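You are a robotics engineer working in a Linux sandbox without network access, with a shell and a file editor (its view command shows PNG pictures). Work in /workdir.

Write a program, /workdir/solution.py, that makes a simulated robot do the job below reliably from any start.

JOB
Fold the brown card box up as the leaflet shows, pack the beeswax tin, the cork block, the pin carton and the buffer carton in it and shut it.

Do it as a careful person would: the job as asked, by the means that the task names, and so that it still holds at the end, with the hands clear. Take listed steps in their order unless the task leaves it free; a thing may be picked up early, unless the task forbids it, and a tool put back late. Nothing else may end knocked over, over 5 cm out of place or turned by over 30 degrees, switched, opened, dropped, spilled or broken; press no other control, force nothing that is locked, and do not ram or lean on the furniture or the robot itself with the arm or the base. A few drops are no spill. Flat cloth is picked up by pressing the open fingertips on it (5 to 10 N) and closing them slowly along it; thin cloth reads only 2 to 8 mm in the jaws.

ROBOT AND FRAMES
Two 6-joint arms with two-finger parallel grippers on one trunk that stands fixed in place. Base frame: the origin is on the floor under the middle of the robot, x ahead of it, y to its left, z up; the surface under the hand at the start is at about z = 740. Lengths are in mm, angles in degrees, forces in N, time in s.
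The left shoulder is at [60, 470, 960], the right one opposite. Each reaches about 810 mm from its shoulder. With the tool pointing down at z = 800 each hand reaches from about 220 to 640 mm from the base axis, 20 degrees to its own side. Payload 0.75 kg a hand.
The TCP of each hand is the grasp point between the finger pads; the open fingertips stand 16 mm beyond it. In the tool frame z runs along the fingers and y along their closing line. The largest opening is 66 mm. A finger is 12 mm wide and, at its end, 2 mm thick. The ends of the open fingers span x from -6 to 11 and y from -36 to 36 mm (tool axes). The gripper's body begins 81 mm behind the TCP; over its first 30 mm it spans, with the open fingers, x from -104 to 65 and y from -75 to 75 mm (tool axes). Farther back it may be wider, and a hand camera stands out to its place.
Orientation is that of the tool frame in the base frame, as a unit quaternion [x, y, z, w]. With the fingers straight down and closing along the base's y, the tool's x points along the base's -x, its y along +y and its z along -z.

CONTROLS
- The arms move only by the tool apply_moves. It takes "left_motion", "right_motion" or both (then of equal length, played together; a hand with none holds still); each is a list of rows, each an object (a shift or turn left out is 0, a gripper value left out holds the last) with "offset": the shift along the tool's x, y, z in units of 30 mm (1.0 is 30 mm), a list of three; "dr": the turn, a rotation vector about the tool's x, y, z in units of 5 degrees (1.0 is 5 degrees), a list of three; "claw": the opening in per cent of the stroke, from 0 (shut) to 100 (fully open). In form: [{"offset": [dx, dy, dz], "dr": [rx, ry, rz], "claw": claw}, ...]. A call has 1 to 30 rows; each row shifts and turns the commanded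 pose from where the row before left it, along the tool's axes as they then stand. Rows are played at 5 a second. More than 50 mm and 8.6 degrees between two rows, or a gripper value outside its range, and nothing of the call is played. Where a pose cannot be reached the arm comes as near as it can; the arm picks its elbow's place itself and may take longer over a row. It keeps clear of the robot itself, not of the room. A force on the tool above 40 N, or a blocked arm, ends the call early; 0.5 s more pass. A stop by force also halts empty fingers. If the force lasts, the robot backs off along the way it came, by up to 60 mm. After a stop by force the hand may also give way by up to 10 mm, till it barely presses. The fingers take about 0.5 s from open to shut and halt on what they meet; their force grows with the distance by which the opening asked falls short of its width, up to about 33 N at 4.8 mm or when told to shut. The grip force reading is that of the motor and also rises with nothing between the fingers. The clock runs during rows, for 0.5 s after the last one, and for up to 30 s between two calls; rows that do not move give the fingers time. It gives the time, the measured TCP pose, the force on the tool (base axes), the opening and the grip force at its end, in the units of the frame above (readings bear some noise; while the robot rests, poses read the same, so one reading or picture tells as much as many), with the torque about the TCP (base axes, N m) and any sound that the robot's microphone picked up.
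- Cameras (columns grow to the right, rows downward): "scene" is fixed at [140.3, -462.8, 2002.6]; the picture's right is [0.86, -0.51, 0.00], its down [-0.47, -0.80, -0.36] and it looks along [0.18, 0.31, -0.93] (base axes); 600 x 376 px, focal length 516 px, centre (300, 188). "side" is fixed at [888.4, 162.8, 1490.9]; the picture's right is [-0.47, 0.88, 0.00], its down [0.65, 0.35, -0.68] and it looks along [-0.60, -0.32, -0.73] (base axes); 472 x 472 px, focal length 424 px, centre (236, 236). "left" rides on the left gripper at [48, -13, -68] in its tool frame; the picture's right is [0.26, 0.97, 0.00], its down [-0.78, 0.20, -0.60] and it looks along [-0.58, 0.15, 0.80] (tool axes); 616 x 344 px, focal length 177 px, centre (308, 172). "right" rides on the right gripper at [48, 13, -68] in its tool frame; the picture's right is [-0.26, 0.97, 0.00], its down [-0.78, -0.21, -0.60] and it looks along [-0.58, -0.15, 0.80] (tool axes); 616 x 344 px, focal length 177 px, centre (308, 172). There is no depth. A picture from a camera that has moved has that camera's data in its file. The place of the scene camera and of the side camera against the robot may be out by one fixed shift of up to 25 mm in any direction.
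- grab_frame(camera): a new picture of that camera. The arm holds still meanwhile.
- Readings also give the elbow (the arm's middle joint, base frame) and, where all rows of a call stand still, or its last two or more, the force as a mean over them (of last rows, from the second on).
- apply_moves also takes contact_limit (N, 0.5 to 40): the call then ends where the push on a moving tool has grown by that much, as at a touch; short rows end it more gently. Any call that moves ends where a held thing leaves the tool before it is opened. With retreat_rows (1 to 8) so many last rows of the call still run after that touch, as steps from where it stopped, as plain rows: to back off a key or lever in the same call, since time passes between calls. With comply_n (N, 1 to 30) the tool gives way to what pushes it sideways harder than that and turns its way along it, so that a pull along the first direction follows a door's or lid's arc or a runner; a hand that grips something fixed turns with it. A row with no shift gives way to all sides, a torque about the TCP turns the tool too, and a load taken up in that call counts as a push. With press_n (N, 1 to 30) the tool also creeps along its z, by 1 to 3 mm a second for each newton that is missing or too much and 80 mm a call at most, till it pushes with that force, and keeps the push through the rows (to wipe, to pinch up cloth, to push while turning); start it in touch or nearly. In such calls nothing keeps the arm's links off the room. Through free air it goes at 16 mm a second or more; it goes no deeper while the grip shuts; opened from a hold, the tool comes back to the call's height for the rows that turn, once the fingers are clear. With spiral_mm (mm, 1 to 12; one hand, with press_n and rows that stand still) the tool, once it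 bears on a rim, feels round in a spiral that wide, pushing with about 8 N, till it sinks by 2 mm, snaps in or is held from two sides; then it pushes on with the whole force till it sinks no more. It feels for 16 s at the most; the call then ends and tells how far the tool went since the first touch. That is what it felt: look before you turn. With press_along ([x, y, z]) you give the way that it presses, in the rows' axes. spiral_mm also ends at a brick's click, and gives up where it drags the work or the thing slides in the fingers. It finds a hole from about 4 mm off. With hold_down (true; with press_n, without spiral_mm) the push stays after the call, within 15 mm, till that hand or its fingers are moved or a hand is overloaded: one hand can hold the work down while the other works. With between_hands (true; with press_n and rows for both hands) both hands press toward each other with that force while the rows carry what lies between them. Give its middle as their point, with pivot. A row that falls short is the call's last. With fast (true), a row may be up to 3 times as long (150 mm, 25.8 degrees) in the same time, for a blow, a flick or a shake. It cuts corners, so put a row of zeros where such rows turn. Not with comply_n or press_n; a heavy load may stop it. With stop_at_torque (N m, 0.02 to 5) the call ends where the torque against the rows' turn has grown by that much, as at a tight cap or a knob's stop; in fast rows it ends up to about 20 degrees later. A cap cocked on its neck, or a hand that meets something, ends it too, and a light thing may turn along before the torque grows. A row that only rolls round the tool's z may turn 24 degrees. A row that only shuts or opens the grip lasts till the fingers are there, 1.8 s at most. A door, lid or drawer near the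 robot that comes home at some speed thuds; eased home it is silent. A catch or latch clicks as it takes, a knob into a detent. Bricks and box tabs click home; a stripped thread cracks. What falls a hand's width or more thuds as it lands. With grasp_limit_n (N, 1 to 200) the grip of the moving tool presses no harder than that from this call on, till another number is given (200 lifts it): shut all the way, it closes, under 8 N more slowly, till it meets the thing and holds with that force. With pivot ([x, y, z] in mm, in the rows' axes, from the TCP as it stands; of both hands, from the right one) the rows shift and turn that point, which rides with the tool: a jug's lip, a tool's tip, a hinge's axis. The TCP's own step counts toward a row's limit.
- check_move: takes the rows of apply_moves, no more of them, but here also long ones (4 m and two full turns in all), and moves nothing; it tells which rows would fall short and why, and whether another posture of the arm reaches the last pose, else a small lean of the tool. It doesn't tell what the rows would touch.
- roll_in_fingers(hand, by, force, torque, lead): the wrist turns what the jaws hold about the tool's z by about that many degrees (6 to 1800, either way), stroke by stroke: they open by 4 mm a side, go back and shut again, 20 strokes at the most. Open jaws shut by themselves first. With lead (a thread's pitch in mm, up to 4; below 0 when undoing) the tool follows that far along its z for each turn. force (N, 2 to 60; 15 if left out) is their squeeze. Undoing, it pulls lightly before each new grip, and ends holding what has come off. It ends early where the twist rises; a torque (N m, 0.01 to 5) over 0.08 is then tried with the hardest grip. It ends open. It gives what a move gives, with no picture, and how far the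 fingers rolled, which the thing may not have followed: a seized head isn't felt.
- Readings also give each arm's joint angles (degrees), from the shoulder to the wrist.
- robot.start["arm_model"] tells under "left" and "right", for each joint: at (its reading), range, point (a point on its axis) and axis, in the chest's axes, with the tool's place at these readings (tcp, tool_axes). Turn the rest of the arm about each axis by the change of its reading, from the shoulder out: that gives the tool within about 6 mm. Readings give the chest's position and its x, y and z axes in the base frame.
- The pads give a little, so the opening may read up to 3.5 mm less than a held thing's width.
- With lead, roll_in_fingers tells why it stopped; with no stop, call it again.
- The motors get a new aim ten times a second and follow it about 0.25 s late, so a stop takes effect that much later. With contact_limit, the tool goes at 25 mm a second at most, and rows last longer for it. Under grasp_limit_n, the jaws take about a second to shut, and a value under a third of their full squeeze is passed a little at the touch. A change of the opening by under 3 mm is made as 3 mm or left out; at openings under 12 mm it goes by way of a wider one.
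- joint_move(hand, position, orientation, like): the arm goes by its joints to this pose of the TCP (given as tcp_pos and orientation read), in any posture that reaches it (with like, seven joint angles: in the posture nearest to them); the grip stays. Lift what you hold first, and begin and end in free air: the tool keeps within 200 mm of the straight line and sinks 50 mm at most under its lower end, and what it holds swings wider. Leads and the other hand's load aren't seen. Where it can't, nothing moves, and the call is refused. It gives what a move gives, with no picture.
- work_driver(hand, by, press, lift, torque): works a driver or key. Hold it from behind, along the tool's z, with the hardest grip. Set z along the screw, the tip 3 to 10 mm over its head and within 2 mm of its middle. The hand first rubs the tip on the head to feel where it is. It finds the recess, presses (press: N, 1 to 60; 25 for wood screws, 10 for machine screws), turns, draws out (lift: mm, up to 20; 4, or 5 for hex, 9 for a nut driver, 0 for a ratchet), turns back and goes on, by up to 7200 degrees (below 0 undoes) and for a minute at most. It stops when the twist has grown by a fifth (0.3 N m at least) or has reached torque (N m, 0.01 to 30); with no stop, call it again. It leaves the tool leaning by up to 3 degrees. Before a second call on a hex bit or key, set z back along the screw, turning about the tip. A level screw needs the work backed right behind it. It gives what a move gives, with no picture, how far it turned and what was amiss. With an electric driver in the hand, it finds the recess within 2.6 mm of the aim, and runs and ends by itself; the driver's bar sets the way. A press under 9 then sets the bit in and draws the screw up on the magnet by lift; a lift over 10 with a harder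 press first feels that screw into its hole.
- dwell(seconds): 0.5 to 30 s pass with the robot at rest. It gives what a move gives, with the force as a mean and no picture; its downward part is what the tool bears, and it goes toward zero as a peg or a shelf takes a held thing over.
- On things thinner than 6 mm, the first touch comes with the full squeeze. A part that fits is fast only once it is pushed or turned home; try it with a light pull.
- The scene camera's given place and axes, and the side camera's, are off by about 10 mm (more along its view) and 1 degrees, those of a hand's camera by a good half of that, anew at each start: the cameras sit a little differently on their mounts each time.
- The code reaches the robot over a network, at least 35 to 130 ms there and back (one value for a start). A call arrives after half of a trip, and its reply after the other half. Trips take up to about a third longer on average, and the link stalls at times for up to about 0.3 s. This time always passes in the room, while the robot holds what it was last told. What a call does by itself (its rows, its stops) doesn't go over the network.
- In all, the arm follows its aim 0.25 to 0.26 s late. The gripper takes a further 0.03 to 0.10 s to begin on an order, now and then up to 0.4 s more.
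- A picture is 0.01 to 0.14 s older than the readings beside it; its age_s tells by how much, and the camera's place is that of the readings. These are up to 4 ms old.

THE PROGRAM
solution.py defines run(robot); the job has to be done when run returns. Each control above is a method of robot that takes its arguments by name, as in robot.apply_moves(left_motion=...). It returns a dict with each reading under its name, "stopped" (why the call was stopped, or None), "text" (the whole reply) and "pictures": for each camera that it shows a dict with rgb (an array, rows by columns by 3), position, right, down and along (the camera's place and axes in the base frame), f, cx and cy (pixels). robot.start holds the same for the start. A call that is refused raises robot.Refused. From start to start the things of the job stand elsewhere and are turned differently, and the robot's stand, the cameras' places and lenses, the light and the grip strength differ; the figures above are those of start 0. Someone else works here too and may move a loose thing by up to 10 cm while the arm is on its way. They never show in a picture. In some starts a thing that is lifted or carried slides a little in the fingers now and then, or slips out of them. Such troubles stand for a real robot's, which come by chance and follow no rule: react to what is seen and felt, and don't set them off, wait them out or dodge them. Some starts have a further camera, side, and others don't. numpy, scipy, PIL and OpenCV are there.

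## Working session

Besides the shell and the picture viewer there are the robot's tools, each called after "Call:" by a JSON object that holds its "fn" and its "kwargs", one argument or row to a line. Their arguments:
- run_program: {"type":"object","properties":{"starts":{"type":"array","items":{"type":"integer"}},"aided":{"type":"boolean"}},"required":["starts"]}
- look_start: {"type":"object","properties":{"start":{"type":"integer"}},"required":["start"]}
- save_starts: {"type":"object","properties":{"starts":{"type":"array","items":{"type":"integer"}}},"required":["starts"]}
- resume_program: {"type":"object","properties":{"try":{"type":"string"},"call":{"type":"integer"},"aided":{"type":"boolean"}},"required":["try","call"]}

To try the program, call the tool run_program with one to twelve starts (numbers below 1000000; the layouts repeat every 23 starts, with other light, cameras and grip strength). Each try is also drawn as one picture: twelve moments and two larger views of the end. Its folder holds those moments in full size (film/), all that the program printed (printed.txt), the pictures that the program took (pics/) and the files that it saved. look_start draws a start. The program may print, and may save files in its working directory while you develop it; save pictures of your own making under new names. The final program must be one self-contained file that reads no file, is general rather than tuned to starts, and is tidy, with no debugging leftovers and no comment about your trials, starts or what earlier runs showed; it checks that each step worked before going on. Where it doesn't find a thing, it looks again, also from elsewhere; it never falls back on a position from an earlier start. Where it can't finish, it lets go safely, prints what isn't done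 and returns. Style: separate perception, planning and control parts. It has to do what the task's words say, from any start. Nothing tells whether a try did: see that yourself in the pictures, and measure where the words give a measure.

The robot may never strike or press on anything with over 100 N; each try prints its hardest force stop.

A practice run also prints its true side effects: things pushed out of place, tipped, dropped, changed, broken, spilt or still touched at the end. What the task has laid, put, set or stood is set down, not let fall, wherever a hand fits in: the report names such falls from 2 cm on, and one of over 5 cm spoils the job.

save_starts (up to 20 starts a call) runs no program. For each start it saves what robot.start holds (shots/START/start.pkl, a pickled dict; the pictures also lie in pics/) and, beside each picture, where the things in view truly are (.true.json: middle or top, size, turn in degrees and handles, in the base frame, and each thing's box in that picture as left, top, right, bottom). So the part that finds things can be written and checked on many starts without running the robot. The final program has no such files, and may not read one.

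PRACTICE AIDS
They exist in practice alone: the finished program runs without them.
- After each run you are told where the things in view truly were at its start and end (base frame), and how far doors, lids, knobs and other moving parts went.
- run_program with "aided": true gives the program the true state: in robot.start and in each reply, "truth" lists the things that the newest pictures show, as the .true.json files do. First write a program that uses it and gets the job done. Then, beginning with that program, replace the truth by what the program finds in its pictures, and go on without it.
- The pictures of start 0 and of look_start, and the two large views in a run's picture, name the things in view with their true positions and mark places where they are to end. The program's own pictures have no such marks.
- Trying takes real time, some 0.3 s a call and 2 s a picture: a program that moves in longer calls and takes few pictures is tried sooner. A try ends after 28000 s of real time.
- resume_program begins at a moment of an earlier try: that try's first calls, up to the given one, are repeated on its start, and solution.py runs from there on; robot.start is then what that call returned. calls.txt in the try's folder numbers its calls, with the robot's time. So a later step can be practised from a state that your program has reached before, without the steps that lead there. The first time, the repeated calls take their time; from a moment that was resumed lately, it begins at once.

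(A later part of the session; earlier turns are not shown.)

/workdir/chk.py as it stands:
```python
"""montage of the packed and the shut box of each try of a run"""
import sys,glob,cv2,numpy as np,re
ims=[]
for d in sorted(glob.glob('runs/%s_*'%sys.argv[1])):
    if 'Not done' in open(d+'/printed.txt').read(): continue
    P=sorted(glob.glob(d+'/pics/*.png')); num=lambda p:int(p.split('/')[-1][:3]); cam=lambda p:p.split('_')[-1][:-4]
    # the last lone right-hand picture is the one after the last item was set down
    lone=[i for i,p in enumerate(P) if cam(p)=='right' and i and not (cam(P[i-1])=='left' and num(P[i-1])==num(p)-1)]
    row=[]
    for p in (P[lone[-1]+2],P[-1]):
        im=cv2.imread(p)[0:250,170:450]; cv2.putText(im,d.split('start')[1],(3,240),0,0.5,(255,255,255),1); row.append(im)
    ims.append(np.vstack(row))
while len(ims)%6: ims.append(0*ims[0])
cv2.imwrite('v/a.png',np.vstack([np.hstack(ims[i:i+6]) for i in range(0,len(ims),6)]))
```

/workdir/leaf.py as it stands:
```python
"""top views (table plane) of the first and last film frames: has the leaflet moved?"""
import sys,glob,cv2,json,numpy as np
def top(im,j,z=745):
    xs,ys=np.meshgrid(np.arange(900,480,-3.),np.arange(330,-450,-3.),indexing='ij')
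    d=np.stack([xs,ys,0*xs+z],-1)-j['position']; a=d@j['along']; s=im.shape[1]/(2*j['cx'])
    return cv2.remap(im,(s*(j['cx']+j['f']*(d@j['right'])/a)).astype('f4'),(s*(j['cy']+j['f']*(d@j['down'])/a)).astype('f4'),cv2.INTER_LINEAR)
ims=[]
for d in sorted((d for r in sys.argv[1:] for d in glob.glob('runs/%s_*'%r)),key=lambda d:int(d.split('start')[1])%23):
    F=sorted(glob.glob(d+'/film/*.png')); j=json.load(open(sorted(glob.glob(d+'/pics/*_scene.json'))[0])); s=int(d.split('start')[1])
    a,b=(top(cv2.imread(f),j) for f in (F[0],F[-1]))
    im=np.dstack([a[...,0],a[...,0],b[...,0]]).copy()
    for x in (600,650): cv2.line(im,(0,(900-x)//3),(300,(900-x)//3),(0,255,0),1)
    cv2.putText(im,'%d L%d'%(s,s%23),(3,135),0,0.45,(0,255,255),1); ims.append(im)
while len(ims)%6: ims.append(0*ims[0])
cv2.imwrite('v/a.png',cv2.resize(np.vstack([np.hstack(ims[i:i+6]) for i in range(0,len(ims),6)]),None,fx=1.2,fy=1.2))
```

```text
Done: fold the left back ear in
Done: fold the right back ear in
Done: fold the back wall up
Done: fold the left wing in
Done: fold the right wing in
Done: fold the flap
Done: pack the beeswax tin
Done: pack the cork block
Done: pack the pin carton
Done: pack the buffer carton
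Done: shut the lid
The box is folded, packed and shut.

start 349366: the program ran to its end; ended at 1161 s after 427 calls; force stops 0; side effects: none; picture: runs/122_start349366/film.png
truly, at the start (base frame, mm): brown card box middle [401.0, 5.0, 741.0], turned -92.0 degrees; beeswax tin middle [466.0, 331.0, 758.0], turned 50.0 degrees; brown card box inside top [403.0, 5.0, 743.0], turned -92.0 degrees; cork block middle [530.0, 278.0, 758.0], turned 58.0 degrees; pin carton middle [435.0, -262.0, 758.0], turned 54.0 degrees; buffer carton middle [506.0, -305.0, 758.0], turned 65.0 degrees; brown card box right side middle [397.0, -123.0, 741.0], turned to 0.0 degrees (shut 90.0, open 0.0); brown card box right front ear middle [311.0, -120.0, 741.0], turned to -0.0 degrees (shut 90.0, open 0.0); brown card box right back ear middle [479.0, -126.0, 741.0], turned to 0.0 degrees (shut 90.0, open 0.0); spare goods board middle [476.0, -287.0, 744.0], turned 59.0 degrees; brown card box left front ear middle [321.0, 136.0, 741.0], turned to -0.0 degrees (shut 90.0, open 0.0); brown card box left side middle [406.0, 133.0, 741.0], turned to 0.0 degrees (shut 90.0, open 0.0); brown card box right lid wing middle [561.0, -119.0, 741.0], turned to 0.0 degrees (shut 90.0, open 0.0); brown card box front wall middle [318.0, 8.0, 741.0], turned to -0.0 degrees (shut 90.0, open 0.0); brown card box wall top middle [293.0, 9.0, 741.0], turned to -0.0 degrees (shut 90.0, open 0.0); brown card box inner wall middle [269.0, 10.0, 741.0], turned to -0.0 degrees (shut 90.0, open 0.0)
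truly, at the end (base frame, mm): brown card box middle [356.0, -22.0, 741.0], turned -87.0 degrees; beeswax tin middle [356.0, 44.0, 752.0], turned -48.0 degrees; brown card box inside top [358.0, -22.0, 743.0], turned -87.0 degrees; cork block middle [341.0, -16.0, 752.0], turned -89.0 degrees; pin carton middle [391.0, -28.0, 752.0], turned 93.0 degrees; buffer carton middle [346.0, -85.0, 752.0], turned 93.0 degrees; brown card box right lid wing middle [365.0, -121.0, 769.0], turned to 100.1 degrees (shut 90.0, open 0.0); brown card box left lid wing middle [356.0, 78.0, 769.0], turned to 97.5 degrees (shut 90.0, open 0.0); brown card box right side middle [361.0, -128.0, 763.0], turned to 89.1 degrees (shut 90.0, open 0.0); brown card box left side middle [351.0, 85.0, 763.0], turned to 89.1 degrees (shut 90.0, open 0.0); brown card box left back ear middle [411.0, 63.0, 763.0], turned to 89.3 degrees (shut 90.0, open 0.0); brown card box right back ear middle [419.0, -101.0, 763.0], turned to 89.3 degrees (shut 90.0, open 0.0); brown card box right front ear middle [302.0, -104.0, 763.0], turned to 89.5 degrees (shut 90.0, open 0.0); brown card box left front ear middle [294.0, 55.0, 763.0], turned to 89.5 degrees (shut 90.0, open 0.0); brown card box lid middle [363.0, -21.0, 785.0], turned to 92.8 degrees (shut 90.0, open 0.0); brown card box wall top middle [298.0, -25.0, 785.0], turned to 84.3 degrees (shut 90.0, open 0.0)
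truly, parts that move: brown card box right side turns from 90 (shut) to 0 (open) degrees: 0 at the start, 0 to 146.9 on the way, 89.1 at the end; brown card box right front ear turns from 90 (shut) to 0 (open) degrees: -0 at the start, -29.7 to 146 on the way, 89.5 at the end; brown card box right back ear turns from 90 (shut) to 0 (open) degrees: 0 at the start, -29.6 to 146.2 on the way, 89.3 at the end; brown card box left front ear turns from 90 (shut) to 0 (open) degrees: -0 at the start, -49.5 to 145.9 on the way, 89.5 at the end; brown card box left side turns from 90 (shut) to 0 (open) degrees: 0 at the start, 0 to 151.7 on the way, 89.1 at the end; brown card box right lid wing turns from 90 (shut) to 0 (open) degrees: 0 at the start, 0 to 167.8 on the way, 100.1 at the end; brown card box front wall turns from 90 (shut) to 0 (open) degrees: -0 at the start, -0 to 90.7 on the way, 89.3 at the end; brown card box wall top turns from 90 (shut) to 0 (open) degrees: -0 at the start, -0 to 98.1 on the way, 84.3 at the end
Done: find the blank
Done: calibrate
Done: fold the left side up
Done: fold the right side up
Done: fold the left front ear in
Done: fold the right front ear in
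Done: fold the front wall up
Done: bend the wall top
Done: roll the inner wall in
Done: fold the left back ear in
Done: fold the right back ear in
Done: fold the back wall up
Done: fold the left wing in
Done: fold the right wing in
Done: fold the flap
Done: pack the beeswax tin
Done: pack the cork block
Done: pack the pin carton
Done: pack the buffer carton
Done: shut the lid
The box is folded, packed and shut.

start 111480: the program ran to its end; ended at 1249 s after 470 calls; force stops 0; side effects: none; picture: runs/122_start111480/film.png
truly, at the start (base frame, mm): brown card box middle [354.0, 11.0, 741.0], turned -119.0 degrees; beeswax tin middle [325.0, 327.0, 758.0], turned 152.0 degrees; brown card box inside top [355.0, 10.0, 743.0], turned -119.0 degrees; cork block middle [364.0, 400.0, 758.0], turned 160.0 degrees; pin carton middle [386.0, -266.0, 758.0], turned -96.0 degrees; buffer carton middle [303.0, -265.0, 758.0], turned -85.0 degrees; brown card box right side middle [291.0, -101.0, 741.0], turned to 0.0 degrees (shut 90.0, open 0.0); brown card box right back ear middle [363.0, -141.0, 741.0], turned to 0.0 degrees (shut 90.0, open 0.0); brown card box left front ear middle [342.0, 164.0, 741.0], turned to -0.0 degrees (shut 90.0, open 0.0); brown card box left side middle [416.0, 123.0, 741.0], turned to 0.0 degrees (shut 90.0, open 0.0); brown card box back wall middle [426.0, -30.0, 741.0], turned to -0.0 degrees (shut 90.0, open 0.0); brown card box right lid wing middle [439.0, -172.0, 741.0], turned to 0.0 degrees (shut 90.0, open 0.0); brown card box right front ear middle [217.0, -59.0, 741.0], turned to -0.0 degrees (shut 90.0, open 0.0); spare goods board middle [338.0, -265.0, 744.0], turned -91.0 degrees; brown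 card box lid middle [495.0, -68.0, 741.0], turned to -0.0 degrees (shut 90.0, open 0.0); brown card box left back ear middle [488.0, 82.0, 741.0], turned to 0.0 degrees (shut 90.0, open 0.0)
truly, at the end (base frame, mm): brown card box middle [345.0, -26.0, 741.0], turned -88.0 degrees; beeswax tin middle [344.0, 40.0, 752.0], turned 30.0 degrees; brown card box inside top [347.0, -26.0, 743.0], turned -88.0 degrees; cork block middle [329.0, -24.0, 752.0], turned 89.0 degrees; pin carton middle [381.0, -34.0, 752.0], turned -89.0 degrees; buffer carton middle [336.0, -91.0, 752.0], turned -89.0 degrees; brown card box right lid wing middle [354.0, -124.0, 766.0], turned to 102.2 degrees (shut 90.0, open 0.0); brown card box right side middle [349.0, -132.0, 763.0], turned to 89.6 degrees (shut 90.0, open 0.0); brown card box left lid wing middle [347.0, 74.0, 766.0], turned to 98.9 degrees (shut 90.0, open 0.0); brown card box left side middle [342.0, 81.0, 763.0], turned to 89.6 degrees (shut 90.0, open 0.0); brown card box right back ear middle [407.0, -106.0, 763.0], turned to 89.3 degrees (shut 90.0, open 0.0); brown card box left back ear middle [401.0, 59.0, 763.0], turned to 89.4 degrees (shut 90.0, open 0.0); brown card box right front ear middle [290.0, -107.0, 763.0], turned to 89.5 degrees (shut 90.0, open 0.0); brown card box left front ear middle [284.0, 52.0, 763.0], turned to 89.5 degrees (shut 90.0, open 0.0); brown card box lid middle [352.0, -25.0, 782.0], turned to 95.3 degrees (shut 90.0, open 0.0); spare goods board middle [338.0, -265.0, 744.0], turned -91.0 degrees
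truly, parts that move: brown card box right side turns from 90 (shut) to 0 (open) degrees: 0 at the start, 0 to 149.6 on the way, 89.6 at the end; brown card box right back ear turns from 90 (shut) to 0 (open) degrees: 0 at the start, -41.5 to 144.4 on the way, 89.3 at the end; brown card box left front ear turns from 90 (shut) to 0 (open) degrees: -0 at the start, -43 to 145.9 on the way, 89.5 at the end; brown card box left side turns from 90 (shut) to 0 (open) degrees: 0 at the start, 0 to 150 on the way, 89.6 at the end; brown card box back wall turns from 90 (shut) to 0 (open) degrees: -0 at the start, -0.3 to 91.7 on the way, 87.3 at the end; brown card box right lid wing turns from 90 (shut) to 0 (open) degrees: 0 at the start, 0 to 171.1 on the way, 102.2 at the end; brown card box right front ear turns from 90 (shut) to 0 (open) degrees: -0 at the start, -41.5 to 146.3 on the way, 89.5 at the end; brown card box lid turns from 90 (shut) to 0 (open) degrees: -0 at the start, -0.9 to 95.3 on the way, 95.3 at the end
Done: find the blank
Done: calibrate
Done: fold the left side up
Done: fold the right side up
Done: fold the left front ear in
Done: fold the right front ear in
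Done: fold the front wall up
Done: bend the wall top
Done: roll the inner wall in
Done: fold the left back ear in
Done: fold the right back ear in
Done: fold the back wall up
Done: fold the left wing in
Done: fold the right wing in
Done: fold the flap
Done: pack the beeswax tin
Interrupted: the fingers have not got their hold
Done: pack the cork block
Done: pack the pin carton
Done: pack the buffer carton
Done: shut the lid
The box is folded, packed and shut.
```

```bash
cd /workdir && python3 leaf.py 122 && cp v/a.png v/b.png && python3 chk.py 122; grep -H Interrupted runs/12[12]_*/printed.txt; cmp solution.py sol_121.py && cmp solution.py runs/122_start111480/solution.py && echo "final file = tested file"; awk 'length>120' solution.py | wc -l; grep -n -i -E "open\(|pickle|truth|/workdir|start [0-9]" solution.py
```

```text
runs/122_start111480/printed.txt:Interrupted: the fingers have not got their hold
runs/122_start437023/printed.txt:Interrupted: the fingers have not got their hold
final file = tested file
0
```

View /workdir/v/a.png

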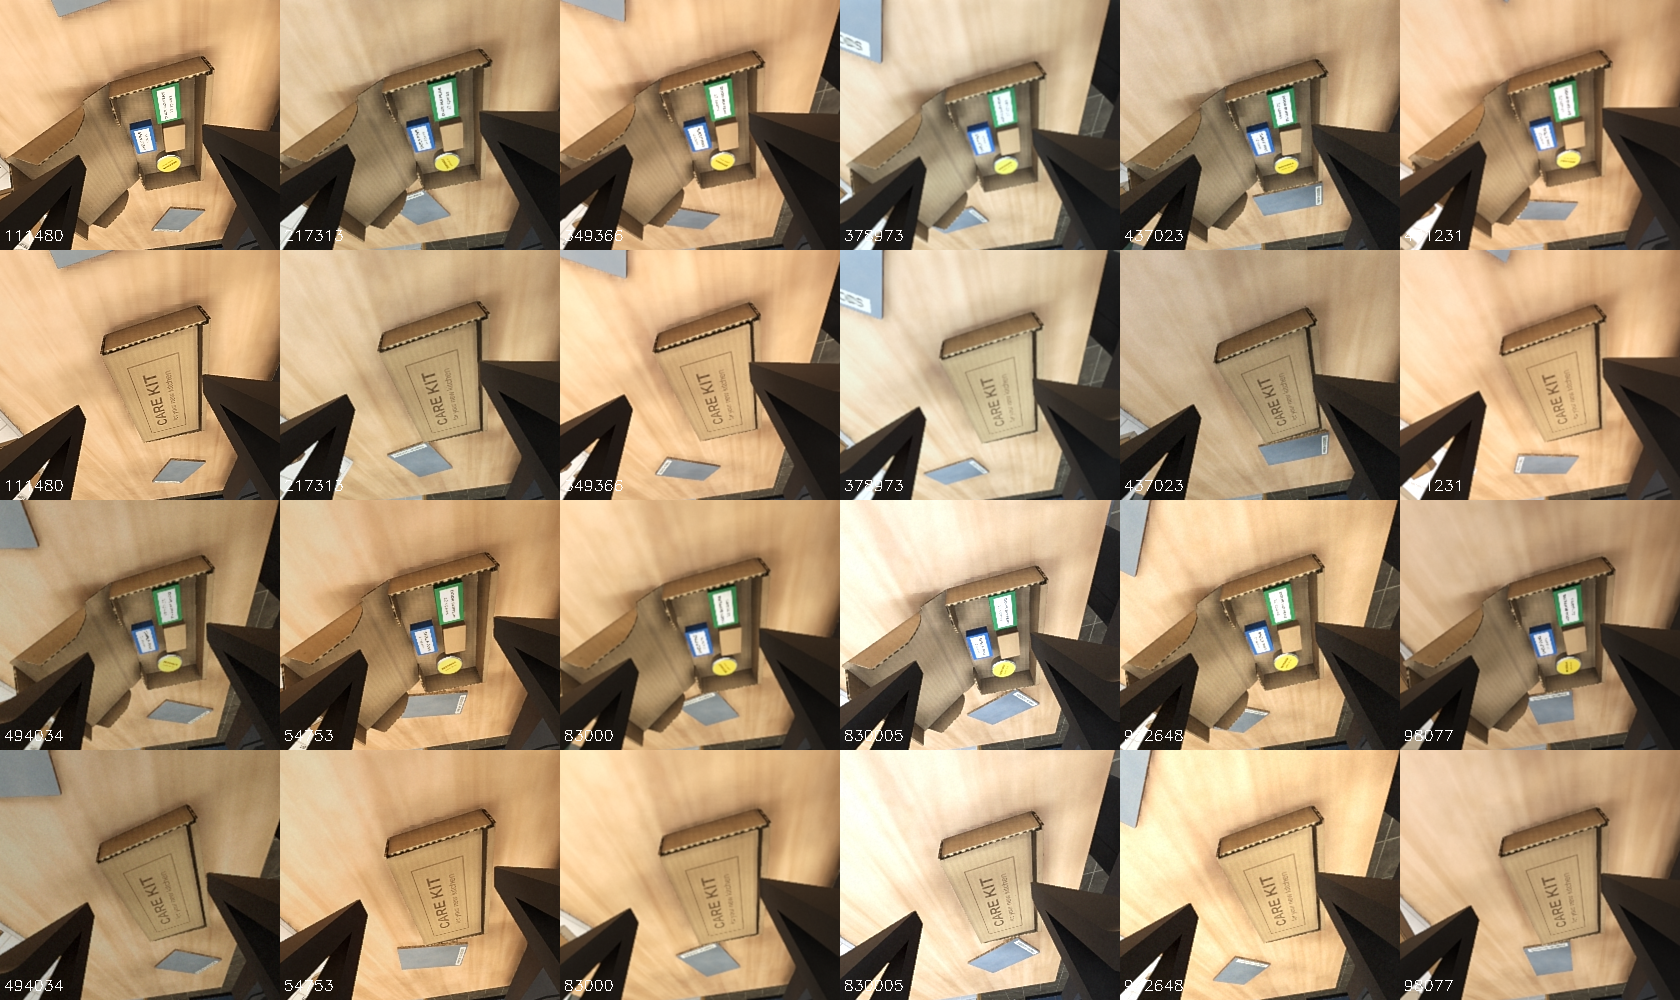

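View /workdir/v/b.png

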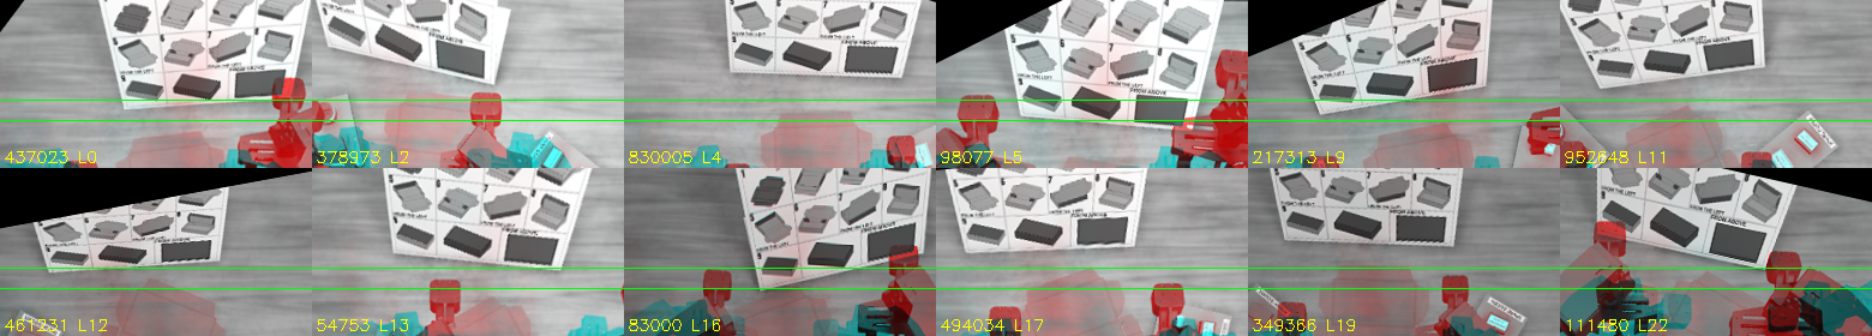

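```bash
cd /workdir && cmp solution.py sol_121.py && echo identical && python3 -m py_compile solution.py && echo compiles && wc -l solution.py && grep -nE "open\(|pickle|np\.load|imread|imwrite|\.save\(|\"truth\"" solution.py | head
```

```text
identical
compiles
2205 solution.py
```

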